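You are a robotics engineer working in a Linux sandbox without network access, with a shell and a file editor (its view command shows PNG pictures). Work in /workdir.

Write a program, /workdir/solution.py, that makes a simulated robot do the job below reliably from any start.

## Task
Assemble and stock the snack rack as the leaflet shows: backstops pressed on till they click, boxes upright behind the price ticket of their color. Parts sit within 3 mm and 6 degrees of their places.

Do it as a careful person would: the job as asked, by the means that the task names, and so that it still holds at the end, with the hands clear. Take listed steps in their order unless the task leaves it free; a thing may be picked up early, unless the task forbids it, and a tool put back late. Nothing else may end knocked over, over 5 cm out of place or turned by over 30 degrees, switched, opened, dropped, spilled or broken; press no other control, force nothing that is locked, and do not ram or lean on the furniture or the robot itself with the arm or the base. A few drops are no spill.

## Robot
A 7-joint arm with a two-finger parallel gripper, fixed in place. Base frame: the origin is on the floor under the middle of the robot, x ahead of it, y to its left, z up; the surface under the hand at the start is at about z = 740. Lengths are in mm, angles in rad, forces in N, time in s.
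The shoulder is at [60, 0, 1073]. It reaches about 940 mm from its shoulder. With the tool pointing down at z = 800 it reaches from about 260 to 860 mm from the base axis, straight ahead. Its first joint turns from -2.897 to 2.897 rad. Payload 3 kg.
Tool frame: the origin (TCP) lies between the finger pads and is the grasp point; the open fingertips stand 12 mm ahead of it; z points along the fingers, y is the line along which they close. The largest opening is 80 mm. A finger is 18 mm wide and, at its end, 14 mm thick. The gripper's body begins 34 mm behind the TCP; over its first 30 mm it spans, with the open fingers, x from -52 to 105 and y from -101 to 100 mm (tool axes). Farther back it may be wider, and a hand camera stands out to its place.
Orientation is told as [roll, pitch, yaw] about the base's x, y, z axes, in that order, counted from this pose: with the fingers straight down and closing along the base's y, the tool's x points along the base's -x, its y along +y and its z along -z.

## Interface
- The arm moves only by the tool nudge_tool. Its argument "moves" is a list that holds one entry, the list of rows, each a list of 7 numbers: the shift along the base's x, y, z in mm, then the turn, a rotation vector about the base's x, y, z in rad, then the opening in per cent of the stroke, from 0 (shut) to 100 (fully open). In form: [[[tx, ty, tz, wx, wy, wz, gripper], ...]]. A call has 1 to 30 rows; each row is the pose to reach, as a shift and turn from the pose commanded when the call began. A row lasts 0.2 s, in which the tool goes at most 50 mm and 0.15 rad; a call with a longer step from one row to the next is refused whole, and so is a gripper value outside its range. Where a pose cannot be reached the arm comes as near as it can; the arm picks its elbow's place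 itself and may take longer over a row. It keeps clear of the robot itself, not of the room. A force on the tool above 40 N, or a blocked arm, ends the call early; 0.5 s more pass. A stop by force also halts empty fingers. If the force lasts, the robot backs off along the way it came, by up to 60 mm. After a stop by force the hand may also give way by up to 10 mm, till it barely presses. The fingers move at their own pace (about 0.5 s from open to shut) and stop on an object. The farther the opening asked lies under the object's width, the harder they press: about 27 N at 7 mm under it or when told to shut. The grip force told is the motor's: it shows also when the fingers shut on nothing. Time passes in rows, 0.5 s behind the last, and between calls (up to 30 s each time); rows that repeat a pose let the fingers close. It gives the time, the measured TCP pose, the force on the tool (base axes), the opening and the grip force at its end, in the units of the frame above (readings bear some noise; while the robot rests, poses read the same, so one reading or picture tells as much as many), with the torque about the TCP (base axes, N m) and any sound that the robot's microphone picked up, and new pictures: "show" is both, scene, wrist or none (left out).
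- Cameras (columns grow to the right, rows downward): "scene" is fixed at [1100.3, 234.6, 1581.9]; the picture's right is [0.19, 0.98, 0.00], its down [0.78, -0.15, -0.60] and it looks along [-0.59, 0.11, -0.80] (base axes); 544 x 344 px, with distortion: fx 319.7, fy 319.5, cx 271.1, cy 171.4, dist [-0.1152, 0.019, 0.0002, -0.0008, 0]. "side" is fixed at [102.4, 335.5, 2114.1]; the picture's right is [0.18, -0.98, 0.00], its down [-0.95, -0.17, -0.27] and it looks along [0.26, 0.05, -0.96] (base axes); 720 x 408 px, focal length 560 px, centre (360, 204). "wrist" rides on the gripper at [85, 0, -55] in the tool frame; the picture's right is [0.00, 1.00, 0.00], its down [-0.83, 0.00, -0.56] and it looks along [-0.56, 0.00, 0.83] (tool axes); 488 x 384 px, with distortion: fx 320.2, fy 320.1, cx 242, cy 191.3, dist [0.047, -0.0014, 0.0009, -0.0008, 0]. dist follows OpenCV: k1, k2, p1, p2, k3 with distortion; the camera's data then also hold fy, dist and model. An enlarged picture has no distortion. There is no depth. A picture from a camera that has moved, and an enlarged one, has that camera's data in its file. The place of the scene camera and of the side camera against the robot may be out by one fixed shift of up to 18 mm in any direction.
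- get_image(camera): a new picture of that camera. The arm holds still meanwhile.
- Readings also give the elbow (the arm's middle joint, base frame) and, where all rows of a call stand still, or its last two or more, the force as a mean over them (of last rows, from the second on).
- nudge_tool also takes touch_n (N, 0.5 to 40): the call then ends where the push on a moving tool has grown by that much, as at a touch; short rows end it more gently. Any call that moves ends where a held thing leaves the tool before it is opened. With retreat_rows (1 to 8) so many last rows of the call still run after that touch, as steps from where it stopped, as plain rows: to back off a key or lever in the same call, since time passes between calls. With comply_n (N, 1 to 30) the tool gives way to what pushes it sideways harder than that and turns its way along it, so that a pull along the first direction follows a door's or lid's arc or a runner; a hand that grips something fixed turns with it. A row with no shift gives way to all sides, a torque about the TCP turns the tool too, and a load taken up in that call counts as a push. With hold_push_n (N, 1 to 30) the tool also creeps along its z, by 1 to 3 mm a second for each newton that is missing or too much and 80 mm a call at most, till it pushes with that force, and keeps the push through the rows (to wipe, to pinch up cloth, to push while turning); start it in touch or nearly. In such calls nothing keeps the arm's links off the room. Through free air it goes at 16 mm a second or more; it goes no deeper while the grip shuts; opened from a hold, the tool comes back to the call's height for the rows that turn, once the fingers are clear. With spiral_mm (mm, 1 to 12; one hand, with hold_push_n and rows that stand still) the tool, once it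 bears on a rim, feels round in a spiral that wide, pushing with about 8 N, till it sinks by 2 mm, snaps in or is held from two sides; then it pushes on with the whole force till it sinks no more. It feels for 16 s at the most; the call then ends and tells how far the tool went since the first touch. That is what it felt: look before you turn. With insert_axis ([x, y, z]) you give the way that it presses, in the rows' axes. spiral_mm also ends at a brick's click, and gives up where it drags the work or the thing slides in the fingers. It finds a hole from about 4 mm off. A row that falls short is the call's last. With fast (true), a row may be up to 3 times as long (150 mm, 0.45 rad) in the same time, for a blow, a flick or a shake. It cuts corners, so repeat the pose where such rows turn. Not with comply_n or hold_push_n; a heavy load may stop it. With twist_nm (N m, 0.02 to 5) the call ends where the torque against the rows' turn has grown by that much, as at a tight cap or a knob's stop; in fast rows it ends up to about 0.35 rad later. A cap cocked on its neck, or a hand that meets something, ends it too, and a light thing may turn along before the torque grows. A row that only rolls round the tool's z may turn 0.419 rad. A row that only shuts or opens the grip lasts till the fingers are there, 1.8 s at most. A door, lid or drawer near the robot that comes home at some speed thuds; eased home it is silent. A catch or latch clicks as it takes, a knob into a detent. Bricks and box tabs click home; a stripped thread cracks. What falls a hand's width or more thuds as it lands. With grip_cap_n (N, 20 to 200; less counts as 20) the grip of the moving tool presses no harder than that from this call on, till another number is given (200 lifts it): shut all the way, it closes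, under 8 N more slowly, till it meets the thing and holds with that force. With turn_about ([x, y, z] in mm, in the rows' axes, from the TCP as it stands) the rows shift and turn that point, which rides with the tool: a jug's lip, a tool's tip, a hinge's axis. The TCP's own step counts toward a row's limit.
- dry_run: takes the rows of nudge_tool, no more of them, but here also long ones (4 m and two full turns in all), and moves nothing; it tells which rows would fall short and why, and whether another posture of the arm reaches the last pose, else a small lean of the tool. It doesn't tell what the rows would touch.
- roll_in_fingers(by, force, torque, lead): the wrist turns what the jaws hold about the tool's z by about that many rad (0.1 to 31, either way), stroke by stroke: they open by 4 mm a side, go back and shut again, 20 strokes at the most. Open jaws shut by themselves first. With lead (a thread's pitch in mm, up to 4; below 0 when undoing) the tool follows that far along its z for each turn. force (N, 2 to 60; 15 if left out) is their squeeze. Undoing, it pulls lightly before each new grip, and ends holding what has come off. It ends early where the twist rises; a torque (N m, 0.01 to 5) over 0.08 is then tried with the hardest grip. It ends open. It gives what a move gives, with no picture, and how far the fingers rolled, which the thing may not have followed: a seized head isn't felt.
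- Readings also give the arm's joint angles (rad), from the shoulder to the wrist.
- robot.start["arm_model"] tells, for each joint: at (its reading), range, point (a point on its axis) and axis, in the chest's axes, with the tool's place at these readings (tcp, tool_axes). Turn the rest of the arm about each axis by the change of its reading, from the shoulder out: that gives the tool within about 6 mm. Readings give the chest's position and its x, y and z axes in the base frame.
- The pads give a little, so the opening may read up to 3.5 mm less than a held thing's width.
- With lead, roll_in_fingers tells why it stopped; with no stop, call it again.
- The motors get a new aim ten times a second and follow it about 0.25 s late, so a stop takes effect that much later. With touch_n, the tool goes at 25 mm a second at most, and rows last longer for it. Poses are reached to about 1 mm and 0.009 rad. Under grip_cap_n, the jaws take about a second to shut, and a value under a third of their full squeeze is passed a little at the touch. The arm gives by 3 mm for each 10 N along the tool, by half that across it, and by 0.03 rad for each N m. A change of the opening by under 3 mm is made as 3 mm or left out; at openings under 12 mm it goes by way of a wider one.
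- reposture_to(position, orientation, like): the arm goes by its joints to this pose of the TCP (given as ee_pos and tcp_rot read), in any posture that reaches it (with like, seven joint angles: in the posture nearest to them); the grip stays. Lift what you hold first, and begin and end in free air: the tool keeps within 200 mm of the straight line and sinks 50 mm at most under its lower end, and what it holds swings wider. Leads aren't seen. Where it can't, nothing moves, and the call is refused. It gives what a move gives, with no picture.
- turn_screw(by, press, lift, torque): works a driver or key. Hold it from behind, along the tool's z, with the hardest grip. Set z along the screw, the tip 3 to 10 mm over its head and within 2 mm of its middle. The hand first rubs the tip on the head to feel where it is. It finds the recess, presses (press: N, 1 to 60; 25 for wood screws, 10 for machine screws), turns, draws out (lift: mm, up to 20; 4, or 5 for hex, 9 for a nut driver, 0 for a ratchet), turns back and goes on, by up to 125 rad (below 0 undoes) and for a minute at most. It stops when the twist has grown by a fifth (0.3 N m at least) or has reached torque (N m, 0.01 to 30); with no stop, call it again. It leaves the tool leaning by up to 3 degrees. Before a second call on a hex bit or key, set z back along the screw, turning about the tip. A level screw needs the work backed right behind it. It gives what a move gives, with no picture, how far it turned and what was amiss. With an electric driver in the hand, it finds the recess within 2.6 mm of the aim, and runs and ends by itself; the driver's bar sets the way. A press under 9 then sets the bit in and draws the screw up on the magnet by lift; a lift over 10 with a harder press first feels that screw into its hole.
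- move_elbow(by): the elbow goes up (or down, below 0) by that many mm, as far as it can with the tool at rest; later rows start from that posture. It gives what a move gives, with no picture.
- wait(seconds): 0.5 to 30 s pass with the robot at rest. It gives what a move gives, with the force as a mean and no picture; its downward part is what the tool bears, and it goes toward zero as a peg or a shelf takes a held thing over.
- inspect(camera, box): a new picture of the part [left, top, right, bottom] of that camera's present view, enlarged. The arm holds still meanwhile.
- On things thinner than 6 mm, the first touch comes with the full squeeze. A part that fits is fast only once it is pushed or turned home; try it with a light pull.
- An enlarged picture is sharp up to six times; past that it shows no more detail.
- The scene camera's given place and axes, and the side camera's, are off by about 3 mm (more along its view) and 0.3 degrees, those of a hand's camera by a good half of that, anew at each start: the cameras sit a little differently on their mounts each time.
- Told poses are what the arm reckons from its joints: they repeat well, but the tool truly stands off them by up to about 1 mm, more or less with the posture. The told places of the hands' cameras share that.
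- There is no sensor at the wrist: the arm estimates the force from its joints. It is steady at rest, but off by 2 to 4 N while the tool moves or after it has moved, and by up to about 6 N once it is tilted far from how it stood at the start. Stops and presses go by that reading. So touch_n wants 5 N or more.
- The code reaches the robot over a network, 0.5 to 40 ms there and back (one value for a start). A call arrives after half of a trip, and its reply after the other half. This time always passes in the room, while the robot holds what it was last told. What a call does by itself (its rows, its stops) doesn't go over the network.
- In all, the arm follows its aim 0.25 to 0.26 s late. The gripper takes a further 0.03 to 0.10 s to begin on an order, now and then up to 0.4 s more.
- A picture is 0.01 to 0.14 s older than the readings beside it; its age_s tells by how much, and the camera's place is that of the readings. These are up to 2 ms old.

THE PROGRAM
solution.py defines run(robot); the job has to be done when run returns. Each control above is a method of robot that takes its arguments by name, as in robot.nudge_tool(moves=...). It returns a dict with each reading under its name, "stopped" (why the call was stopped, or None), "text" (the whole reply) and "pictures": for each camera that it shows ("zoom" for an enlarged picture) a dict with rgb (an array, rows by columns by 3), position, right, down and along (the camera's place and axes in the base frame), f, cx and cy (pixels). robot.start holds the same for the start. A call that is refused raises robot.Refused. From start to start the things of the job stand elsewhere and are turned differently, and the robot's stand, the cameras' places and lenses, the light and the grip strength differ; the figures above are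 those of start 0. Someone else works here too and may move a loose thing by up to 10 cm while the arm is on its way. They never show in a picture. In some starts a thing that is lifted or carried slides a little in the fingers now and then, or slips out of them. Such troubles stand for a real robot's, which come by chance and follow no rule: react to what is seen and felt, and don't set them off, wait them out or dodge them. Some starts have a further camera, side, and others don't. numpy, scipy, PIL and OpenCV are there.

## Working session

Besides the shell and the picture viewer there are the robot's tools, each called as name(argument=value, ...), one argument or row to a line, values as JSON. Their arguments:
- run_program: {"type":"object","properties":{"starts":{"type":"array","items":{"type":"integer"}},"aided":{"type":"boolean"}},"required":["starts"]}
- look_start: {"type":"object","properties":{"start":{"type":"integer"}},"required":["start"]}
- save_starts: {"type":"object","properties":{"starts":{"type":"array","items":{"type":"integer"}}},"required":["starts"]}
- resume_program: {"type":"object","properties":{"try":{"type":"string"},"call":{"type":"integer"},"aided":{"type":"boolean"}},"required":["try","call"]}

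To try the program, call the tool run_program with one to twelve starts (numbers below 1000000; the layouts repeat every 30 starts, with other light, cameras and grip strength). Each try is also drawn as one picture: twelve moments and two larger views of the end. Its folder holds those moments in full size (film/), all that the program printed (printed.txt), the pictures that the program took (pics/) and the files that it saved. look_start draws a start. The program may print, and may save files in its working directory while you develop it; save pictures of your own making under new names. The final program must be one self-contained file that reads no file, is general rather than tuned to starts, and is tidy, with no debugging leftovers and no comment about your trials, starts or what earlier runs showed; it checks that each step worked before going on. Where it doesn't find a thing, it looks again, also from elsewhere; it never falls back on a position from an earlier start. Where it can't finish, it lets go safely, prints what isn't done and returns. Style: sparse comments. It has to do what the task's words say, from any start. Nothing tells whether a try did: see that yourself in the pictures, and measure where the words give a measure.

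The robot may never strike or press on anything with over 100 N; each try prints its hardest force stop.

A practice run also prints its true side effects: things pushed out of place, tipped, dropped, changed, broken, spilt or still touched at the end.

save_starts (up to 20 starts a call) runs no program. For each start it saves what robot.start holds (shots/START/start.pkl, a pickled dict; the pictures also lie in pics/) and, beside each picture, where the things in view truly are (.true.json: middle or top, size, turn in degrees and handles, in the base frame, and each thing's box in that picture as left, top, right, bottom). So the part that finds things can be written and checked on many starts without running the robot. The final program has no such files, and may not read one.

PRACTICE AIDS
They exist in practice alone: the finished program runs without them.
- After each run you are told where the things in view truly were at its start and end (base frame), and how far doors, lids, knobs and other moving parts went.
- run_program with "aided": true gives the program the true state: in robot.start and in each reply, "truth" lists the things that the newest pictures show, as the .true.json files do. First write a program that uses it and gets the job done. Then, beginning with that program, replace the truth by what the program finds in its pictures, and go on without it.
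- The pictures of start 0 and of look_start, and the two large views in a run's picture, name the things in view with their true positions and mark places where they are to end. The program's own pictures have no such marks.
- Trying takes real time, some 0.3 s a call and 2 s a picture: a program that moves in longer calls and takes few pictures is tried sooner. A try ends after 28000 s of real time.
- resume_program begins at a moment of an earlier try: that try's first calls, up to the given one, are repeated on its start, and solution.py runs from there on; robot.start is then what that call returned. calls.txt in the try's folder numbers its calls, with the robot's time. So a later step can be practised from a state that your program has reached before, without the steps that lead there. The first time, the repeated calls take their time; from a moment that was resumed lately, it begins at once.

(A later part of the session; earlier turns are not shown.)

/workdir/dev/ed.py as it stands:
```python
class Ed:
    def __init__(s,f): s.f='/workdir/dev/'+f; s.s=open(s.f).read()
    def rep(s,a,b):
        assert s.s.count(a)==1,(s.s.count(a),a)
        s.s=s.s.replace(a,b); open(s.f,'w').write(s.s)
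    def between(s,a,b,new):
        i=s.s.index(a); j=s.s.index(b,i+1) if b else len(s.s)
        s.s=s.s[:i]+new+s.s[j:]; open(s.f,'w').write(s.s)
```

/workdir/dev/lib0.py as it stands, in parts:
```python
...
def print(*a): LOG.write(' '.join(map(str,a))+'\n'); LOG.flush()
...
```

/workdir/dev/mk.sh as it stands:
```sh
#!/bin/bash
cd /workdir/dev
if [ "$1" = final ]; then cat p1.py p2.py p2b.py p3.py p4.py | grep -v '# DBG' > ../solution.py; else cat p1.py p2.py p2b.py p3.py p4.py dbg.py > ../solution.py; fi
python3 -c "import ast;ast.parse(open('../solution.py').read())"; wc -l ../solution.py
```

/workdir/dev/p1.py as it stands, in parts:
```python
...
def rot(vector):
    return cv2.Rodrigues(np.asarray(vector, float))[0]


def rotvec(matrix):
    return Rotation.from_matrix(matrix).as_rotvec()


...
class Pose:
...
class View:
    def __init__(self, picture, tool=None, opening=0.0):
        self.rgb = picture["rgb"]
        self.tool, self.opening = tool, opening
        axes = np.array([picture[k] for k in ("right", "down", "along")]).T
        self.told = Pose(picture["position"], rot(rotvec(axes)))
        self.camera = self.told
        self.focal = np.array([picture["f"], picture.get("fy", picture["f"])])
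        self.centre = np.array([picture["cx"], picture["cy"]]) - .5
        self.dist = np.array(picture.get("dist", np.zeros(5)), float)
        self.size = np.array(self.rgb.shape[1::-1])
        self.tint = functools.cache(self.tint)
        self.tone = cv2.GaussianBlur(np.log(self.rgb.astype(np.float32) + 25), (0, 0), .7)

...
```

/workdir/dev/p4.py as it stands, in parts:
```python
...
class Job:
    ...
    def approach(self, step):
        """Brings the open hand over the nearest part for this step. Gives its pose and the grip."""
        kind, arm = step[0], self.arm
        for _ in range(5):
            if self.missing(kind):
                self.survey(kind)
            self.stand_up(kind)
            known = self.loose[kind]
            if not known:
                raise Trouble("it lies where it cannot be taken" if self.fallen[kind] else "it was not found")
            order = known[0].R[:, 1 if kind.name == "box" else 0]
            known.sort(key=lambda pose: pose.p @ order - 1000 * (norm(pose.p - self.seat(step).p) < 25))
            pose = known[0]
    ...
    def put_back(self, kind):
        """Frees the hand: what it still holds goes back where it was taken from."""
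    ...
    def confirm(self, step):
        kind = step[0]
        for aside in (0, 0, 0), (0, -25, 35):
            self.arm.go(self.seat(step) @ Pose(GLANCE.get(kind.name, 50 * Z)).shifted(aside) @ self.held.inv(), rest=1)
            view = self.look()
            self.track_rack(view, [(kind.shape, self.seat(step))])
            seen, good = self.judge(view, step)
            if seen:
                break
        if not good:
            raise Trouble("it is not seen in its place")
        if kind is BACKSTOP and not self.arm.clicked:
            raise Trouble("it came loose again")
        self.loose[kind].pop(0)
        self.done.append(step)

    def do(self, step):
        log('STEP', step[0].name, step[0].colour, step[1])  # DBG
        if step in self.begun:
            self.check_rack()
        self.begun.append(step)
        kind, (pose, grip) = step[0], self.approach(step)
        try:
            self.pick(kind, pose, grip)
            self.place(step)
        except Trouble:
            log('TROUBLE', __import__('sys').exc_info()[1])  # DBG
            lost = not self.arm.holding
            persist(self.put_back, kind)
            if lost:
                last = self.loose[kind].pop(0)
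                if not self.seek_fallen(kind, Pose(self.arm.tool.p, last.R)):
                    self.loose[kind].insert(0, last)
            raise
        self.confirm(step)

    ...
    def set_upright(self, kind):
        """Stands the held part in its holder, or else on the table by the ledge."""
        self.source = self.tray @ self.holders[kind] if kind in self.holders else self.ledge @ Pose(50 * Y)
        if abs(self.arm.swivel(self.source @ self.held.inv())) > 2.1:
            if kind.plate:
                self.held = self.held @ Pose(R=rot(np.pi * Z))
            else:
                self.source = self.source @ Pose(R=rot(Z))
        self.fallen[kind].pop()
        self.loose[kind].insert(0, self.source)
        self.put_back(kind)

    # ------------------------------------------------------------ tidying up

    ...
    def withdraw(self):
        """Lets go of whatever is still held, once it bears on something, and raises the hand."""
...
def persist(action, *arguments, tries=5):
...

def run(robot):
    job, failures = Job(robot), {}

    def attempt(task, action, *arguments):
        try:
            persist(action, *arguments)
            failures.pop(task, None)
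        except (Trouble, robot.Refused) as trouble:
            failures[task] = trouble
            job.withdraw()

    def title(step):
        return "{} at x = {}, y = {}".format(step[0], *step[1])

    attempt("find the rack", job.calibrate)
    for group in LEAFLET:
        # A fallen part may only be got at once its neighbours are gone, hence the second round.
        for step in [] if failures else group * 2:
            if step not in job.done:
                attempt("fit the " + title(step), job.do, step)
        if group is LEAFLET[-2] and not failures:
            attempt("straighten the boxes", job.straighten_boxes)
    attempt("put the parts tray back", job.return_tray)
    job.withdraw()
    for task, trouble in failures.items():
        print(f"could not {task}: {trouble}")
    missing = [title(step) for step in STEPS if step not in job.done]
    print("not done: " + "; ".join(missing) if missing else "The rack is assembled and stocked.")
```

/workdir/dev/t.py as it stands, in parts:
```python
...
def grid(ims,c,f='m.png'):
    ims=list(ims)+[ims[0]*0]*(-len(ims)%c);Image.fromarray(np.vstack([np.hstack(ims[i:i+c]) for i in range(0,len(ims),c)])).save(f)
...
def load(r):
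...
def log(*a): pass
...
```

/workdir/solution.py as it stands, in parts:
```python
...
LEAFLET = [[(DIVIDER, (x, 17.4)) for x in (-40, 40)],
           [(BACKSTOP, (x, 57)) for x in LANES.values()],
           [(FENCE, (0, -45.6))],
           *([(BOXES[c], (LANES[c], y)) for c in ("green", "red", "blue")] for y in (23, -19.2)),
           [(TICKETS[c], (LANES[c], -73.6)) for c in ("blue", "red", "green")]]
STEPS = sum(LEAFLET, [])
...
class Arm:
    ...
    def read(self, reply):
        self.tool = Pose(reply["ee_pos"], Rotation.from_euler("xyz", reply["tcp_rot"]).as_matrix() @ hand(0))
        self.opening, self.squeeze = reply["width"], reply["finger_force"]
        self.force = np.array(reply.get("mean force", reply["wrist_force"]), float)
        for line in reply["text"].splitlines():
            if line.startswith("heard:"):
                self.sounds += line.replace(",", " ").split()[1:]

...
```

run_program(
  starts=[110,111,112,113,114,115,116,117,118,119,120,121],
)

```text
start 110: the program ran to its end; ended at 693 s after 440 calls; force stops 0; side effects: none; picture: runs/026_start110/film.png
truly, at the start (base frame, mm): snack rack base middle [508.0, 470.0, 780.0], turned -48.0 degrees; front fence middle [805.0, 323.0, 770.0], turned -45.0 degrees; lane divider middle [642.0, 301.0, 773.0], turned -45.0 degrees; lane divider middle [682.0, 262.0, 773.0], turned -45.0 degrees; red price ticket middle [767.0, 192.0, 762.0], turned -45.0 degrees; green price ticket middle [809.0, 234.0, 762.0], turned -45.0 degrees; blue price ticket middle [725.0, 149.0, 762.0], turned -45.0 degrees; box of raisins middle [337.0, 732.0, 794.0], turned -52.0 degrees; box of raisins middle [329.0, 612.0, 794.0], turned -52.0 degrees; box of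 mints middle [392.0, 661.0, 794.0], turned -52.0 degrees; box of mints middle [218.0, 753.0, 794.0], turned -52.0 degrees; box of almonds middle [281.0, 803.0, 794.0], turned -52.0 degrees; box of almonds middle [274.0, 683.0, 794.0], turned -52.0 degrees; backstop middle [153.0, 699.0, 776.0], turned -52.0 degrees; backstop middle [207.0, 630.0, 776.0], turned -52.0 degrees; backstop middle [261.0, 561.0, 776.0], turned -52.0 degrees
truly, at the end (base frame, mm): snack rack base middle [508.0, 470.0, 780.0], turned -48.0 degrees; front fence middle [475.0, 439.0, 778.0], turned -48.0 degrees; lane divider middle [495.0, 512.0, 781.0], turned -48.0 degrees; lane divider middle [548.0, 452.0, 781.0], turned -48.0 degrees; red price ticket middle [400.0, 480.0, 770.0], turned -48.0 degrees; green price ticket middle [454.0, 421.0, 770.0], turned -48.0 degrees; blue price ticket middle [507.0, 361.0, 770.0], turned -48.0 degrees; box of raisins middle [440.0, 517.0, 802.0], turned -48.0 degrees; box of raisins middle [472.0, 545.0, 802.0], turned -48.0 degrees; box of mints middle [494.0, 457.0, 802.0], turned -48.0 degrees; box of mints middle [526.0, 485.0, 802.0], turned -48.0 degrees; box of almonds middle [547.0, 397.0, 802.0], turned -48.0 degrees; box of almonds middle [579.0, 426.0, 802.0], turned -48.0 degrees; backstop middle [497.0, 567.0, 784.0], turned -48.0 degrees; backstop middle [550.0, 508.0, 784.0], turned -48.0 degrees; backstop middle [604.0, 448.0, 784.0], turned -48.0 degrees
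The rack is assembled and stocked.

start 111: the program ran to its end; ended at 529 s after 345 calls; force stops 0; side effects: none; picture: runs/026_start111/film.png
truly, at the start (base frame, mm): snack rack base middle [579.0, 385.0, 780.0], turned -42.0 degrees; front fence middle [855.0, 235.0, 770.0], turned -38.0 degrees; lane divider middle [696.0, 194.0, 773.0], turned -38.0 degrees; lane divider middle [740.0, 160.0, 773.0], turned -38.0 degrees; red price ticket middle [833.0, 101.0, 762.0], turned -38.0 degrees; green price ticket middle [870.0, 148.0, 762.0], turned -38.0 degrees; blue price ticket middle [796.0, 53.0, 762.0], turned -38.0 degrees; box of raisins middle [417.0, 673.0, 794.0], turned -44.0 degrees; box of raisins middle [426.0, 553.0, 794.0], turned -44.0 degrees; box of mints middle [481.0, 611.0, 794.0], turned -44.0 degrees; box of mints middle [296.0, 678.0, 794.0], turned -44.0 degrees; box of almonds middle [352.0, 736.0, 794.0], turned -44.0 degrees; box of almonds middle [361.0, 616.0, 794.0], turned -44.0 degrees; backstop middle [239.0, 616.0, 776.0], turned -44.0 degrees; backstop middle [302.0, 555.0, 776.0], turned -44.0 degrees; backstop middle [365.0, 493.0, 776.0], turned -44.0 degrees
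truly, at the end (base frame, mm): snack rack base middle [579.0, 385.0, 780.0], turned -42.0 degrees; front fence middle [549.0, 352.0, 778.0], turned -42.0 degrees; lane divider middle [562.0, 425.0, 781.0], turned -42.0 degrees; lane divider middle [621.0, 371.0, 781.0], turned -43.0 degrees; red price ticket middle [471.0, 385.0, 770.0], turned -42.0 degrees; green price ticket middle [530.0, 331.0, 770.0], turned -42.0 degrees; blue price ticket middle [589.0, 277.0, 770.0], turned -42.0 degrees; box of raisins middle [507.0, 425.0, 802.0], turned -43.0 degrees; box of raisins middle [536.0, 456.0, 802.0], turned -43.0 degrees; box of mints middle [567.0, 371.0, 802.0], turned -42.0 degrees; box of mints middle [595.0, 403.0, 802.0], turned -42.0 degrees; box of almonds middle [626.0, 317.0, 802.0], turned -42.0 degrees; box of almonds middle [653.0, 349.0, 802.0], turned -42.0 degrees; backstop middle [559.0, 481.0, 784.0], turned -43.0 degrees; backstop middle [618.0, 427.0, 784.0], turned -42.0 degrees; backstop middle [677.0, 373.0, 784.0], turned -42.0 degrees
The rack is assembled and stocked.

start 112: the program ran to its end; ended at 508 s after 342 calls; force stops 0; side effects: none; picture: runs/026_start112/film.png
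truly, at the start (base frame, mm): snack rack base middle [566.0, 297.0, 780.0], turned -42.0 degrees; front fence middle [842.0, 141.0, 770.0], turned -50.0 degrees; lane divider middle [678.0, 135.0, 773.0], turned -50.0 degrees; lane divider middle [714.0, 92.0, 773.0], turned -50.0 degrees; red price ticket middle [792.0, 14.0, 762.0], turned -50.0 degrees; green price ticket middle [838.0, 53.0, 762.0], turned -50.0 degrees; blue price ticket middle [746.0, -24.0, 762.0], turned -50.0 degrees; box of raisins middle [399.0, 578.0, 794.0], turned -46.0 degrees; box of raisins middle [404.0, 458.0, 794.0], turned -46.0 degrees; box of mints middle [462.0, 513.0, 794.0], turned -46.0 degrees; box of mints middle [279.0, 587.0, 794.0], turned -46.0 degrees; box of almonds middle [337.0, 643.0, 794.0], turned -46.0 degrees; box of almonds middle [341.0, 523.0, 794.0], turned -46.0 degrees; backstop middle [219.0, 527.0, 776.0], turned -46.0 degrees; backstop middle [280.0, 464.0, 776.0], turned -46.0 degrees; backstop middle [341.0, 400.0, 776.0], turned -46.0 degrees
truly, at the end (base frame, mm): snack rack base middle [566.0, 297.0, 780.0], turned -42.0 degrees; front fence middle [536.0, 264.0, 778.0], turned -42.0 degrees; lane divider middle [549.0, 338.0, 781.0], turned -42.0 degrees; lane divider middle [608.0, 284.0, 781.0], turned -42.0 degrees; red price ticket middle [458.0, 297.0, 770.0], turned -42.0 degrees; green price ticket middle [517.0, 244.0, 770.0], turned -42.0 degrees; blue price ticket middle [576.0, 189.0, 770.0], turned -42.0 degrees; box of raisins middle [494.0, 337.0, 802.0], turned -43.0 degrees; box of raisins middle [524.0, 369.0, 802.0], turned -42.0 degrees; box of mints middle [554.0, 283.0, 802.0], turned -42.0 degrees; box of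 mints middle [582.0, 315.0, 802.0], turned -43.0 degrees; box of almonds middle [612.0, 229.0, 802.0], turned -42.0 degrees; box of almonds middle [641.0, 261.0, 802.0], turned -43.0 degrees; backstop middle [546.0, 393.0, 784.0], turned -43.0 degrees; backstop middle [605.0, 339.0, 784.0], turned -42.0 degrees; backstop middle [664.0, 285.0, 784.0], turned -42.0 degrees
The rack is assembled and stocked.

start 113: the program ran to its end; ended at 548 s after 383 calls; force stops 0; side effects: none; picture: runs/026_start113/film.png
truly, at the start (base frame, mm): snack rack base middle [543.0, 303.0, 780.0], turned -41.0 degrees; front fence middle [813.0, 132.0, 770.0], turned -32.0 degrees; lane divider middle [659.0, 76.0, 773.0], turned -32.0 degrees; lane divider middle [706.0, 46.0, 773.0], turned -32.0 degrees; red price ticket middle [804.0, -4.0, 762.0], turned -32.0 degrees; green price ticket middle [836.0, 47.0, 762.0], turned -32.0 degrees; blue price ticket middle [772.0, -54.0, 762.0], turned -32.0 degrees; box of raisins middle [399.0, 577.0, 794.0], turned -45.0 degrees; box of raisins middle [406.0, 456.0, 794.0], turned -45.0 degrees; box of mints middle [462.0, 513.0, 794.0], turned -45.0 degrees; box of mints middle [279.0, 584.0, 794.0], turned -45.0 degrees; box of almonds middle [336.0, 641.0, 794.0], turned -45.0 degrees; box of almonds middle [342.0, 520.0, 794.0], turned -45.0 degrees; backstop middle [220.0, 523.0, 776.0], turned -45.0 degrees; backstop middle [282.0, 460.0, 776.0], turned -45.0 degrees; backstop middle [344.0, 398.0, 776.0], turned -45.0 degrees
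truly, at the end (base frame, mm): snack rack base middle [543.0, 303.0, 780.0], turned -41.0 degrees; front fence middle [514.0, 269.0, 778.0], turned -41.0 degrees; lane divider middle [525.0, 343.0, 781.0], turned -41.0 degrees; lane divider middle [584.0, 291.0, 781.0], turned -41.0 degrees; red price ticket middle [435.0, 301.0, 770.0], turned -41.0 degrees; green price ticket middle [496.0, 248.0, 770.0], turned -41.0 degrees; blue price ticket middle [555.0, 196.0, 770.0], turned -41.0 degrees; box of raisins middle [471.0, 341.0, 802.0], turned -42.0 degrees; box of raisins middle [498.0, 373.0, 802.0], turned -41.0 degrees; box of mints middle [531.0, 289.0, 802.0], turned -40.0 degrees; box of mints middle [559.0, 320.0, 802.0], turned -41.0 degrees; box of almonds middle [591.0, 236.0, 802.0], turned -41.0 degrees; box of almonds middle [619.0, 268.0, 802.0], turned -41.0 degrees; backstop middle [521.0, 399.0, 784.0], turned -42.0 degrees; backstop middle [581.0, 346.0, 784.0], turned -41.0 degrees; backstop middle [641.0, 293.0, 784.0], turned -41.0 degrees
The rack is assembled and stocked.

start 114: the program ran to its end; ended at 542 s after 354 calls; force stops 0; side effects: none; picture: runs/026_start114/film.png
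truly, at the start (base frame, mm): snack rack base middle [579.0, 413.0, 780.0], turned -42.0 degrees; front fence middle [877.0, 242.0, 770.0], turned -53.0 degrees; lane divider middle [713.0, 243.0, 773.0], turned -53.0 degrees; lane divider middle [747.0, 199.0, 773.0], turned -53.0 degrees; red price ticket middle [821.0, 118.0, 762.0], turned -53.0 degrees; green price ticket middle [869.0, 154.0, 762.0], turned -53.0 degrees; blue price ticket middle [773.0, 81.0, 762.0], turned -53.0 degrees; box of raisins middle [416.0, 674.0, 794.0], turned -47.0 degrees; box of raisins middle [419.0, 554.0, 794.0], turned -47.0 degrees; box of mints middle [477.0, 608.0, 794.0], turned -47.0 degrees; box of mints middle [296.0, 685.0, 794.0], turned -47.0 degrees; box of almonds middle [354.0, 740.0, 794.0], turned -47.0 degrees; box of almonds middle [357.0, 619.0, 794.0], turned -47.0 degrees; backstop middle [235.0, 626.0, 776.0], turned -47.0 degrees; backstop middle [295.0, 561.0, 776.0], turned -47.0 degrees; backstop middle [355.0, 497.0, 776.0], turned -47.0 degrees
truly, at the end (base frame, mm): snack rack base middle [579.0, 413.0, 780.0], turned -42.0 degrees; front fence middle [548.0, 379.0, 778.0], turned -42.0 degrees; lane divider middle [561.0, 453.0, 781.0], turned -42.0 degrees; lane divider middle [621.0, 399.0, 781.0], turned -42.0 degrees; red price ticket middle [470.0, 413.0, 770.0], turned -42.0 degrees; green price ticket middle [530.0, 359.0, 770.0], turned -42.0 degrees; blue price ticket middle [588.0, 305.0, 770.0], turned -42.0 degrees; box of raisins middle [506.0, 453.0, 802.0], turned -42.0 degrees; box of raisins middle [535.0, 483.0, 802.0], turned -43.0 degrees; box of mints middle [566.0, 398.0, 802.0], turned -43.0 degrees; box of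 mints middle [594.0, 430.0, 802.0], turned -42.0 degrees; box of almonds middle [625.0, 344.0, 802.0], turned -42.0 degrees; box of almonds middle [653.0, 376.0, 802.0], turned -42.0 degrees; backstop middle [558.0, 509.0, 784.0], turned -43.0 degrees; backstop middle [617.0, 455.0, 784.0], turned -42.0 degrees; backstop middle [676.0, 401.0, 784.0], turned -42.0 degrees
The rack is assembled and stocked.

start 115: the program ran to its end; ended at 547 s after 354 calls; force stops 0; side effects: none; picture: runs/026_start115/film.png
truly, at the start (base frame, mm): snack rack base middle [553.0, 300.0, 780.0], turned -52.0 degrees; front fence middle [843.0, 131.0, 770.0], turned -50.0 degrees; lane divider middle [680.0, 123.0, 773.0], turned -50.0 degrees; lane divider middle [715.0, 81.0, 773.0], turned -50.0 degrees; red price ticket middle [794.0, 3.0, 762.0], turned -50.0 degrees; green price ticket middle [840.0, 42.0, 762.0], turned -50.0 degrees; blue price ticket middle [748.0, -35.0, 762.0], turned -50.0 degrees; box of raisins middle [374.0, 554.0, 794.0], turned -52.0 degrees; box of raisins middle [365.0, 433.0, 794.0], turned -52.0 degrees; box of mints middle [429.0, 482.0, 794.0], turned -52.0 degrees; box of mints middle [256.0, 576.0, 794.0], turned -52.0 degrees; box of almonds middle [319.0, 625.0, 794.0], turned -52.0 degrees; box of almonds middle [310.0, 505.0, 794.0], turned -52.0 degrees; backstop middle [189.0, 523.0, 776.0], turned -52.0 degrees; backstop middle [243.0, 453.0, 776.0], turned -52.0 degrees; backstop middle [297.0, 383.0, 776.0], turned -52.0 degrees
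truly, at the end (base frame, mm): snack rack base middle [553.0, 300.0, 780.0], turned -52.0 degrees; front fence middle [517.0, 272.0, 778.0], turned -52.0 degrees; lane divider middle [542.0, 343.0, 781.0], turned -52.0 degrees; lane divider middle [592.0, 280.0, 781.0], turned -52.0 degrees; red price ticket middle [446.0, 317.0, 770.0], turned -52.0 degrees; green price ticket middle [495.0, 255.0, 770.0], turned -52.0 degrees; blue price ticket middle [546.0, 192.0, 770.0], turned -51.0 degrees; box of raisins middle [488.0, 351.0, 802.0], turned -52.0 degrees; box of raisins middle [521.0, 376.0, 802.0], turned -52.0 degrees; box of mints middle [537.0, 289.0, 802.0], turned -53.0 degrees; box of mints middle [571.0, 314.0, 802.0], turned -52.0 degrees; box of almonds middle [587.0, 226.0, 802.0], turned -52.0 degrees; box of almonds middle [621.0, 252.0, 802.0], turned -52.0 degrees; backstop middle [548.0, 398.0, 784.0], turned -51.0 degrees; backstop middle [597.0, 336.0, 784.0], turned -52.0 degrees; backstop middle [647.0, 273.0, 784.0], turned -52.0 degrees
The rack is assembled and stocked.

start 116: the program ran to its end; ended at 532 s after 347 calls; force stops 0; side effects: none; picture: runs/026_start116/film.png
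truly, at the start (base frame, mm): snack rack base middle [598.0, 429.0, 780.0], turned -40.0 degrees; front fence middle [853.0, 246.0, 770.0], turned -35.0 degrees; lane divider middle [697.0, 196.0, 773.0], turned -35.0 degrees; lane divider middle [742.0, 164.0, 773.0], turned -35.0 degrees; red price ticket middle [838.0, 110.0, 762.0], turned -35.0 degrees; green price ticket middle [872.0, 160.0, 762.0], turned -35.0 degrees; blue price ticket middle [804.0, 61.0, 762.0], turned -35.0 degrees; box of raisins middle [429.0, 712.0, 794.0], turned -39.0 degrees; box of raisins middle [448.0, 593.0, 794.0], turned -39.0 degrees; box of mints middle [499.0, 655.0, 794.0], turned -39.0 degrees; box of mints middle [308.0, 706.0, 794.0], turned -39.0 degrees; box of almonds middle [359.0, 768.0, 794.0], turned -39.0 degrees; box of almonds middle [378.0, 650.0, 794.0], turned -39.0 degrees; backstop middle [257.0, 639.0, 776.0], turned -39.0 degrees; backstop middle [325.0, 584.0, 776.0], turned -39.0 degrees; backstop middle [393.0, 528.0, 776.0], turned -39.0 degrees
truly, at the end (base frame, mm): snack rack base middle [598.0, 429.0, 780.0], turned -40.0 degrees; front fence middle [570.0, 396.0, 778.0], turned -40.0 degrees; lane divider middle [580.0, 469.0, 781.0], turned -40.0 degrees; lane divider middle [640.0, 417.0, 781.0], turned -40.0 degrees; red price ticket middle [490.0, 426.0, 770.0], turned -40.0 degrees; green price ticket middle [551.0, 374.0, 770.0], turned -41.0 degrees; blue price ticket middle [612.0, 322.0, 770.0], turned -40.0 degrees; box of raisins middle [525.0, 466.0, 802.0], turned -40.0 degrees; box of raisins middle [552.0, 498.0, 802.0], turned -40.0 degrees; box of mints middle [586.0, 415.0, 802.0], turned -41.0 degrees; box of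 mints middle [613.0, 447.0, 802.0], turned -41.0 degrees; box of almonds middle [647.0, 363.0, 802.0], turned -41.0 degrees; box of almonds middle [675.0, 396.0, 802.0], turned -41.0 degrees; backstop middle [574.0, 525.0, 784.0], turned -41.0 degrees; backstop middle [635.0, 473.0, 784.0], turned -40.0 degrees; backstop middle [696.0, 421.0, 784.0], turned -40.0 degrees
The rack is assembled and stocked.

start 117: the program ran to its end; ended at 534 s after 346 calls; force stops 0; side effects: none; picture: runs/026_start117/film.png
truly, at the start (base frame, mm): snack rack base middle [639.0, 365.0, 780.0], turned -48.0 degrees; front fence middle [892.0, 181.0, 770.0], turned -49.0 degrees; lane divider middle [728.0, 171.0, 773.0], turned -49.0 degrees; lane divider middle [764.0, 130.0, 773.0], turned -49.0 degrees; red price ticket middle [844.0, 53.0, 762.0], turned -49.0 degrees; green price ticket middle [889.0, 93.0, 762.0], turned -49.0 degrees; blue price ticket middle [799.0, 14.0, 762.0], turned -49.0 degrees; box of raisins middle [462.0, 626.0, 794.0], turned -53.0 degrees; box of raisins middle [453.0, 506.0, 794.0], turned -53.0 degrees; box of mints middle [517.0, 555.0, 794.0], turned -53.0 degrees; box of mints middle [344.0, 649.0, 794.0], turned -53.0 degrees; box of almonds middle [408.0, 698.0, 794.0], turned -53.0 degrees; box of almonds middle [399.0, 578.0, 794.0], turned -53.0 degrees; backstop middle [278.0, 596.0, 776.0], turned -53.0 degrees; backstop middle [331.0, 526.0, 776.0], turned -53.0 degrees; backstop middle [385.0, 456.0, 776.0], turned -53.0 degrees
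truly, at the end (base frame, mm): snack rack base middle [639.0, 365.0, 780.0], turned -48.0 degrees; front fence middle [605.0, 335.0, 778.0], turned -48.0 degrees; lane divider middle [626.0, 407.0, 781.0], turned -48.0 degrees; lane divider middle [679.0, 348.0, 781.0], turned -48.0 degrees; red price ticket middle [531.0, 376.0, 770.0], turned -48.0 degrees; green price ticket middle [584.0, 316.0, 770.0], turned -48.0 degrees; blue price ticket middle [638.0, 257.0, 770.0], turned -48.0 degrees; box of raisins middle [571.0, 412.0, 802.0], turned -48.0 degrees; box of raisins middle [603.0, 440.0, 802.0], turned -49.0 degrees; box of mints middle [624.0, 354.0, 802.0], turned -49.0 degrees; box of mints middle [656.0, 381.0, 802.0], turned -48.0 degrees; box of almonds middle [677.0, 293.0, 802.0], turned -48.0 degrees; box of almonds middle [709.0, 322.0, 802.0], turned -48.0 degrees; backstop middle [628.0, 463.0, 784.0], turned -48.0 degrees; backstop middle [681.0, 403.0, 784.0], turned -48.0 degrees; backstop middle [735.0, 344.0, 784.0], turned -48.0 degrees
The rack is assembled and stocked.

start 118: the program ran to its end; ended at 553 s after 370 calls; force stops 0; side effects: none; picture: runs/026_start118/film.png
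truly, at the start (base frame, mm): snack rack base middle [536.0, 490.0, 780.0], turned -40.0 degrees; front fence middle [796.0, 284.0, 770.0], turned -50.0 degrees; lane divider middle [632.0, 277.0, 773.0], turned -50.0 degrees; lane divider middle [667.0, 235.0, 773.0], turned -50.0 degrees; red price ticket middle [746.0, 157.0, 762.0], turned -50.0 degrees; green price ticket middle [792.0, 196.0, 762.0], turned -50.0 degrees; blue price ticket middle [700.0, 119.0, 762.0], turned -50.0 degrees; box of raisins middle [361.0, 742.0, 794.0], turned -48.0 degrees; box of raisins middle [362.0, 621.0, 794.0], turned -48.0 degrees; box of mints middle [421.0, 675.0, 794.0], turned -48.0 degrees; box of mints middle [241.0, 754.0, 794.0], turned -48.0 degrees; box of almonds middle [300.0, 808.0, 794.0], turned -48.0 degrees; box of almonds middle [302.0, 688.0, 794.0], turned -48.0 degrees; backstop middle [179.0, 696.0, 776.0], turned -48.0 degrees; backstop middle [239.0, 630.0, 776.0], turned -48.0 degrees; backstop middle [298.0, 565.0, 776.0], turned -48.0 degrees
truly, at the end (base frame, mm): snack rack base middle [536.0, 490.0, 780.0], turned -40.0 degrees; front fence middle [507.0, 455.0, 778.0], turned -40.0 degrees; lane divider middle [517.0, 529.0, 781.0], turned -40.0 degrees; lane divider middle [579.0, 478.0, 781.0], turned -40.0 degrees; red price ticket middle [428.0, 486.0, 770.0], turned -40.0 degrees; green price ticket middle [489.0, 434.0, 770.0], turned -40.0 degrees; blue price ticket middle [550.0, 382.0, 770.0], turned -40.0 degrees; box of raisins middle [463.0, 527.0, 802.0], turned -41.0 degrees; box of raisins middle [491.0, 560.0, 802.0], turned -41.0 degrees; box of mints middle [524.0, 475.0, 802.0], turned -40.0 degrees; box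 of mints middle [552.0, 508.0, 802.0], turned -40.0 degrees; box of almonds middle [585.0, 423.0, 802.0], turned -41.0 degrees; box of almonds middle [613.0, 456.0, 802.0], turned -40.0 degrees; backstop middle [512.0, 585.0, 784.0], turned -41.0 degrees; backstop middle [573.0, 533.0, 784.0], turned -40.0 degrees; backstop middle [634.0, 481.0, 784.0], turned -39.0 degrees
The rack is assembled and stocked.

start 119: the program ran to its end; ended at 477 s after 326 calls; force stops 0; side effects: none; picture: runs/026_start119/film.png
truly, at the start (base frame, mm): snack rack base middle [567.0, 393.0, 780.0], turned -48.0 degrees; front fence middle [816.0, 217.0, 770.0], turned -40.0 degrees; lane divider middle [656.0, 180.0, 773.0], turned -40.0 degrees; lane divider middle [698.0, 145.0, 773.0], turned -40.0 degrees; red price ticket middle [789.0, 83.0, 762.0], turned -40.0 degrees; green price ticket middle [828.0, 129.0, 762.0], turned -40.0 degrees; blue price ticket middle [751.0, 37.0, 762.0], turned -40.0 degrees; box of raisins middle [386.0, 647.0, 794.0], turned -39.0 degrees; box of raisins middle [404.0, 528.0, 794.0], turned -39.0 degrees; box of mints middle [455.0, 590.0, 794.0], turned -39.0 degrees; box of mints middle [265.0, 642.0, 794.0], turned -39.0 degrees; box of almonds middle [316.0, 704.0, 794.0], turned -39.0 degrees; box of almonds middle [335.0, 585.0, 794.0], turned -39.0 degrees; backstop middle [213.0, 575.0, 776.0], turned -39.0 degrees; backstop middle [281.0, 519.0, 776.0], turned -39.0 degrees; backstop middle [349.0, 463.0, 776.0], turned -39.0 degrees
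truly, at the end (base frame, mm): snack rack base middle [567.0, 393.0, 780.0], turned -48.0 degrees; front fence middle [534.0, 363.0, 778.0], turned -48.0 degrees; lane divider middle [554.0, 435.0, 781.0], turned -48.0 degrees; lane divider middle [607.0, 375.0, 781.0], turned -48.0 degrees; red price ticket middle [459.0, 404.0, 770.0], turned -48.0 degrees; green price ticket middle [513.0, 344.0, 770.0], turned -48.0 degrees; blue price ticket middle [566.0, 284.0, 770.0], turned -48.0 degrees; box of raisins middle [499.0, 440.0, 802.0], turned -48.0 degrees; box of raisins middle [532.0, 468.0, 802.0], turned -49.0 degrees; box of mints middle [553.0, 380.0, 802.0], turned -48.0 degrees; box of mints middle [585.0, 408.0, 802.0], turned -48.0 degrees; box of almonds middle [606.0, 320.0, 802.0], turned -48.0 degrees; box of almonds middle [637.0, 348.0, 802.0], turned -48.0 degrees; backstop middle [556.0, 490.0, 784.0], turned -49.0 degrees; backstop middle [610.0, 431.0, 784.0], turned -48.0 degrees; backstop middle [663.0, 371.0, 784.0], turned -49.0 degrees
The rack is assembled and stocked.

start 120: the program ran to its end; ended at 478 s after 328 calls; force stops 0; side effects: none; picture: runs/026_start120/film.png
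truly, at the start (base frame, mm): snack rack base middle [543.0, 414.0, 780.0], turned -45.0 degrees; front fence middle [810.0, 252.0, 770.0], turned -37.0 degrees; lane divider middle [652.0, 209.0, 773.0], turned -37.0 degrees; lane divider middle [695.0, 176.0, 773.0], turned -37.0 degrees; red price ticket middle [789.0, 117.0, 762.0], turned -37.0 degrees; green price ticket middle [825.0, 165.0, 762.0], turned -37.0 degrees; blue price ticket middle [753.0, 69.0, 762.0], turned -37.0 degrees; box of raisins middle [353.0, 691.0, 794.0], turned -45.0 degrees; box of raisins middle [359.0, 570.0, 794.0], turned -45.0 degrees; box of mints middle [416.0, 627.0, 794.0], turned -45.0 degrees; box of mints middle [232.0, 698.0, 794.0], turned -45.0 degrees; box of almonds middle [289.0, 754.0, 794.0], turned -45.0 degrees; box of almonds middle [296.0, 634.0, 794.0], turned -45.0 degrees; backstop middle [174.0, 636.0, 776.0], turned -45.0 degrees; backstop middle [236.0, 574.0, 776.0], turned -45.0 degrees; backstop middle [298.0, 512.0, 776.0], turned -45.0 degrees
truly, at the end (base frame, mm): snack rack base middle [543.0, 414.0, 780.0], turned -45.0 degrees; front fence middle [511.0, 382.0, 778.0], turned -45.0 degrees; lane divider middle [527.0, 455.0, 781.0], turned -45.0 degrees; lane divider middle [584.0, 398.0, 781.0], turned -45.0 degrees; red price ticket middle [435.0, 419.0, 770.0], turned -45.0 degrees; green price ticket middle [491.0, 362.0, 770.0], turned -45.0 degrees; blue price ticket middle [547.0, 306.0, 770.0], turned -45.0 degrees; box of raisins middle [472.0, 456.0, 802.0], turned -45.0 degrees; box of raisins middle [502.0, 486.0, 802.0], turned -46.0 degrees; box of mints middle [529.0, 401.0, 802.0], turned -45.0 degrees; box of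 mints middle [559.0, 430.0, 802.0], turned -45.0 degrees; box of almonds middle [586.0, 343.0, 802.0], turned -45.0 degrees; box of almonds middle [615.0, 373.0, 802.0], turned -45.0 degrees; backstop middle [527.0, 511.0, 784.0], turned -45.0 degrees; backstop middle [583.0, 454.0, 784.0], turned -45.0 degrees; backstop middle [640.0, 397.0, 784.0], turned -45.0 degrees
The rack is assembled and stocked.

start 121: the program ran to its end; ended at 482 s after 333 calls; force stops 0; side effects: none; picture: runs/026_start121/film.png
truly, at the start (base frame, mm): snack rack base middle [562.0, 383.0, 780.0], turned -35.0 degrees; front fence middle [829.0, 177.0, 770.0], turned -50.0 degrees; lane divider middle [665.0, 170.0, 773.0], turned -50.0 degrees; lane divider middle [700.0, 128.0, 773.0], turned -50.0 degrees; red price ticket middle [778.0, 50.0, 762.0], turned -50.0 degrees; green price ticket middle [825.0, 88.0, 762.0], turned -50.0 degrees; blue price ticket middle [732.0, 11.0, 762.0], turned -50.0 degrees; box of raisins middle [377.0, 644.0, 794.0], turned -41.0 degrees; box of raisins middle [393.0, 525.0, 794.0], turned -41.0 degrees; box of mints middle [445.0, 585.0, 794.0], turned -41.0 degrees; box of mints middle [257.0, 643.0, 794.0], turned -41.0 degrees; box of almonds middle [309.0, 703.0, 794.0], turned -41.0 degrees; box of almonds middle [325.0, 584.0, 794.0], turned -41.0 degrees; backstop middle [203.0, 577.0, 776.0], turned -41.0 degrees; backstop middle [269.0, 519.0, 776.0], turned -41.0 degrees; backstop middle [336.0, 462.0, 776.0], turned -41.0 degrees
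truly, at the end (base frame, mm): snack rack base middle [562.0, 383.0, 780.0], turned -35.0 degrees; front fence middle [536.0, 347.0, 778.0], turned -35.0 degrees; lane divider middle [540.0, 421.0, 781.0], turned -35.0 degrees; lane divider middle [606.0, 376.0, 781.0], turned -35.0 degrees; red price ticket middle [455.0, 369.0, 770.0], turned -35.0 degrees; green price ticket middle [521.0, 324.0, 770.0], turned -35.0 degrees; blue price ticket middle [586.0, 278.0, 770.0], turned -35.0 degrees; box of raisins middle [486.0, 414.0, 802.0], turned -35.0 degrees; box of raisins middle [510.0, 448.0, 802.0], turned -35.0 degrees; box of mints middle [552.0, 368.0, 802.0], turned -35.0 degrees; box of mints middle [575.0, 403.0, 802.0], turned -35.0 degrees; box of almonds middle [617.0, 322.0, 802.0], turned -35.0 degrees; box of almonds middle [641.0, 357.0, 802.0], turned -35.0 degrees; backstop middle [529.0, 476.0, 784.0], turned -36.0 degrees; backstop middle [595.0, 430.0, 784.0], turned -34.0 degrees; backstop middle [660.0, 385.0, 784.0], turned -35.0 degrees
The rack is assembled and stocked.
```

```bash
cd /workdir; for f in p1 p2 p2b p3 p4; do cp dev/$f.py dev/${f}_run026.py; done; for r in runs/026_*; do echo -n "${r:14}: "; grep -a 'AGAIN\|RESCUE\|UNTANG\|rescue grip' $r/log.txt | sed 's/stopped in row//; s/AGAIN//; s/the held thing left the tool/slip/' | cut -c1-40 | tr '\n' ';'; grep -a 'check ' $r/log.txt | awk '{printf " c%s/%s",$2,$4}'; grep -a '^   short' $r/log.txt | awk '$2>2.5{printf " short %s %s",$2,$3}'; grep -a 'heard' $r/log.txt | grep -av snap | grep -ao 'heard: [a-z]*' | tr '\n' ' '; tail -1 $r/log.txt; done; bash dev/mk.sh final; awk 'length>120{print FILENAME":"NR}' solution.py; python3 -m pyflakes solution.py 2>&1 | head; grep -n 'log(\|chk(\|open('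 solution.py | head
```

```text
110:  do  4: slip;   rescue grip 33.5 51.5 [ 0.   12.13  7; do  4: slip; c0.83/0.1 c0.80/0.4 c0.77/0.4real 782 cpu 61
111:  c0.78/0.4real 639 cpu 47
112:  c0.77/0.5real 623 cpu 35
113:  do  4: slip; do  4: slip; c0.75/0.9 c0.77/0.4 c0.76/0.5 short 8.1 dividerreal 646 cpu 29
114:  c0.74/0.5real 654 cpu 46
115:  c0.76/0.5real 653 cpu 47
116:  c0.66/0.4real 653 cpu 46
117:  c0.75/0.7real 644 cpu 46
118:  do  4: slip; c0.79/0.1 c0.77/0.2real 649 cpu 40
119:  c0.74/0.4real 587 cpu 23
120:  c0.72/0.3real 574 cpu 23
121:  c0.78/0.2real 575 cpu 23
1494 ../solution.py
python3.13: No module named pyflakes
136:        self.tone = cv2.GaussianBlur(np.log(self.rgb.astype(np.float32) + 25), (0, 0), .7)
775:                    cost = 6 * abs(lean) + 3 * abs(offset) - follow - 2 * np.log(bite)
```

View /workdir/runs/026_start110/film.png

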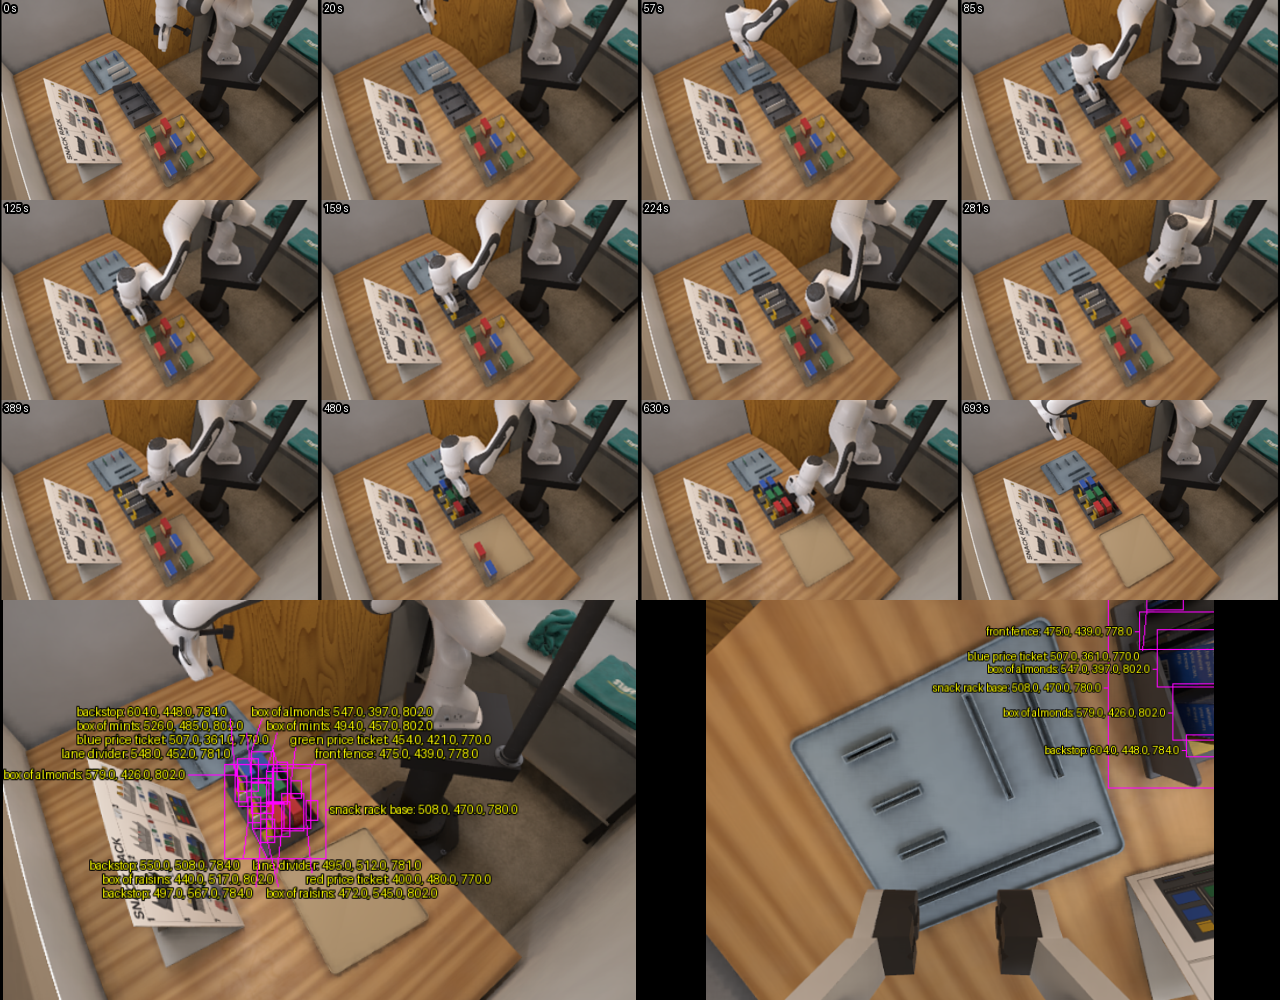

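```bash
cd /workdir; grep -av '^      #' runs/024_start109/log.txt | grep -a -B30 'could not be made' | grep -a 'sight\|AGAIN\|STEP' | sed 's/  */ /g' | cut -c1-90; grep -a -i -m3 'stop\|left' runs/026_start110/calls.txt | cut -c1-200; head -3 runs/026_start110/calls.txt | cut -c1-200; cat > /tmp/e.py <<'E'
import sys;sys.path.insert(0,'/workdir/dev')
from ed import Ed
e=Ed('p4.py')
e.between('def run(robot):',None,'''def run(robot):
    job, failures = Job(robot), {}

    def attempt(task, action, *arguments):
        try:
            persist(action, *arguments)
            failures.pop(task, None)
        except (Trouble, robot.Refused, ValueError, LookupError, cv2.error) as trouble:
            failures[task] = trouble
            job.withdraw()
        return task not in failures

    def title(step):
        return "{} at x = {}, y = {}".format(step[0], *step[1])

    if attempt("find the rack", job.calibrate):
        for group in LEAFLET:
            if group is LEAFLET[-1]:
                attempt("straighten the boxes", job.straighten_boxes)
            # A fallen part may only be got at once its neighbours are gone, hence the second round.
            for step in group * 2:
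                if step not in job.done:
                    attempt("fit the " + title(step), job.do, step)
            if any(step not in job.done for step in group):
                break
        attempt("put the parts tray back", job.return_tray)
    job.withdraw()
    for task, trouble in failures.items():
        print(f"could not {task}: {trouble}")
    missing = [title(step) for step in STEPS if step not in job.done]
    print("not done: " + "; ".join(missing) if missing else "The rack is assembled and stocked.")
''')
e=Ed('p1.py')
e.rep('''        self.told = Pose(picture["position"], rot(rotvec(axes)))
        self.camera = self.told
''','''        self.camera = Pose(picture["position"], rot(rotvec(axes)))
''')
E
python3 /tmp/e.py; bash dev/mk.sh final; python3 - <<'E'
import ast,re,collections,builtins
s=open('/workdir/solution.py').read();t=ast.parse(s)
names={n.name for n in ast.walk(t) if isinstance(n,(ast.FunctionDef,ast.ClassDef))}|{n.attr for n in ast.walk(t) if isinstance(n,ast.Attribute) and isinstance(n.ctx,ast.Store)}|{n.id for n in ast.walk(t) if isinstance(n,ast.Name) and isinstance(n.ctx,ast.Store)}
loads={n.attr for n in ast.walk(t) if isinstance(n,ast.Attribute) and isinstance(n.ctx,ast.Load)}|{n.id for n in ast.walk(t) if isinstance(n,ast.Name) and isinstance(n.ctx,ast.Load)}
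print('unused',names-loads)
args={a.arg for n in ast.walk(t) if isinstance(n,ast.arguments) for a in n.args+n.kwonlyargs+[x for x in (n.vararg,n.kwarg) if x]}
print('undefined',{n.id for n in ast.walk(t) if isinstance(n,ast.Name)}-names-args-set(dir(builtins)))
for f in ast.walk(t):
    if isinstance(f,ast.FunctionDef):
        st={n.id for n in ast.walk(f) if isinstance(n,ast.Name) and isinstance(n.ctx,ast.Store)}|{a.arg for a in f.args.args};ld={n.id for n in ast.walk(f) if isinstance(n,ast.Name) and isinstance(n.ctx,ast.Load)}
        if st-ld-{'_','self'}: print(f.name,st-ld)
E
grep -n '#' solution.py | cut -c1-140
```

```text
 sight 0.94 backstop [251.9 665.4 775.2] yaw -50.9 tilt 0.5
 sight 0.96 backstop [576.5 524.2 784.1] yaw -45.2 tilt 0.2
STEP backstop yellow (0, 57)
 sight 0.93 backstop [308.9 598.2 775.3] yaw -51.6 tilt 0.3
 sight 0.96 backstop [632.3 467.4 784.2] yaw -45.6 tilt 0.3
STEP backstop yellow (80, 57)
 sight 0.82 backstop [363.3 531.1 774.8] yaw -39.2 tilt 0.3
 sight 0.98 backstop [365.3 531.5 774.8] yaw -49.6 tilt 0.4
 sight 0.80 backstop [363.7 531.2 774.3] yaw -38.6 tilt 0.6
 sight 0.98 backstop [365.5 531.6 774.7] yaw -49.3 tilt 0.5
 sight 0.79 backstop [363.4 531.5 774.2] yaw -38.0 tilt 0.6
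AGAIN do it could not be made out
1 0.0 s get_image
2 2.4 s nudge_tool
3 2.4 s get_image
1496 ../solution.py
unused {'run', '__matmul__', '__init__', '__str__', '_', '__call__'}
undefined {'cv2', 'itertools', 'Rotation', 'functools', 'np'}
approach {'arm', '_'}
13:# ---------------------------------------------------------------- geometry
74:        # Per piece: middle, half length, both faces' normals, way to its brighter side.
118:# ---------------------------------------------------------------- fitting models to pictures
120:# Middle hue, its width and the least saturation.
399:    # Only its print tells which end of a plain block is the top.
403:    # Only its yellow letters tell the fence from a shadow.
421:# ---------------------------------------------------------------- the kit (mm; x to the right, y to the rear)
478:        # How freely a fit may turn it: short edges pull but weakly.
538:# The leaflet's pictures in their order. Within a row the middle box goes first, where the fingers still have room.
547:# ---------------------------------------------------------------- the arm
553:# Points under the hand and its camera, and on a finger from its pad outward.
717:# ---------------------------------------------------------------- the job
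721:# The lowest places of the fingertips, the hand and its camera.
725:# Openings: to go round a part, to hold it, to let it go.
728:# A plate that is taken by its faces is edge-on to the camera, so it is looked at from beside.
799:    # ------------------------------------------------------------ looking
997:        # What is taken to stand on its tray may stand on the bare table.
1007:            # A face may mirror the table, and an empty slot is as dark as the fence's top edge.
1031:    # ------------------------------------------------------------ moving
1245:        # A plate is held true by the slot that it was felt to sink into, though its top may lean.
1282:    # ------------------------------------------------------------ fallen parts
1391:        # A plate that leans is tipped up a little before both fingers bear on it.
1425:    # ------------------------------------------------------------ tidying up
1485:            # A fallen part may only be got at once its neighbours are gone, hence the second round.
```

```bash
cd /workdir; cat > /tmp/e.py <<'E'
import sys;sys.path.insert(0,'/workdir/dev')
from ed import Ed
e=Ed('p4.py')
e.rep('''        kind, arm = step[0], self.arm
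        for _ in range(5):
            if self.missing''','''        kind = step[0]
        for _ in range(5):
            if self.missing''')
e.rep('''        except Trouble:
            log('AGAIN', action.__name__, __import__('sys').exc_info()[1])  # DBG
            if not tries_left:
                raise
''','''        except Trouble as trouble:
            log('AGAIN', action.__name__, trouble)  # DBG
            if not tries_left:
                raise
            print(f"trying again: {trouble}")
''')
e.rep('''        self.loose[kind].insert(0, self.source)
        self.put_back(kind)
''','''        self.loose[kind].insert(0, self.source)
        self.put_back(kind)
        print(f"stood the fallen {kind} up again")
''')
E
python3 /tmp/e.py; bash dev/mk.sh final; cp solution.py dev/final_v1.py; cat > dev/t9.py <<'E'
exec(open('dev/t.py').read())
R={}
for r in sorted(glob.glob('runs/01[56]_*')+glob.glob('runs/024_*')+glob.glob('runs/026_*')+['runs/025_start108']+glob.glob('runs/013_*')):
    if r!='runs/024_start108': R[int(r.split('start')[1])%30]=r
ims=[]
for k in sorted(R):
    V,B=load(R[k]);v=[v for v in V if v.step.startswith('backstop yellow (0') and 'track' in v.tag]
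    if v: ims.append(cv2.resize(v[-1].rgb[::-1,::-1][:130],None,fx=.55,fy=.55,interpolation=cv2.INTER_AREA))
    del V
print(sorted(R),len(ims));grid(ims,5)
E
timeout 500 python3 dev/t9.py
```

```text
1498 ../solution.py
[0, 1, 2, 3, 4, 5, 6, 7, 9, 10, 11, 12, 13, 14, 15, 16, 17, 18, 19, 20, 21, 22, 23, 24, 25, 26, 27, 28, 29] 29
```

View /workdir/m.png

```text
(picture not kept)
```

```bash
cd /workdir; cmp solution.py dev/final_v1.py && echo same; grep -c 'DBG\|pickle' solution.py; awk 'length>120' solution.py | wc -l; ls runs | tail -1
```

```text
same
0
0
026_start121
```

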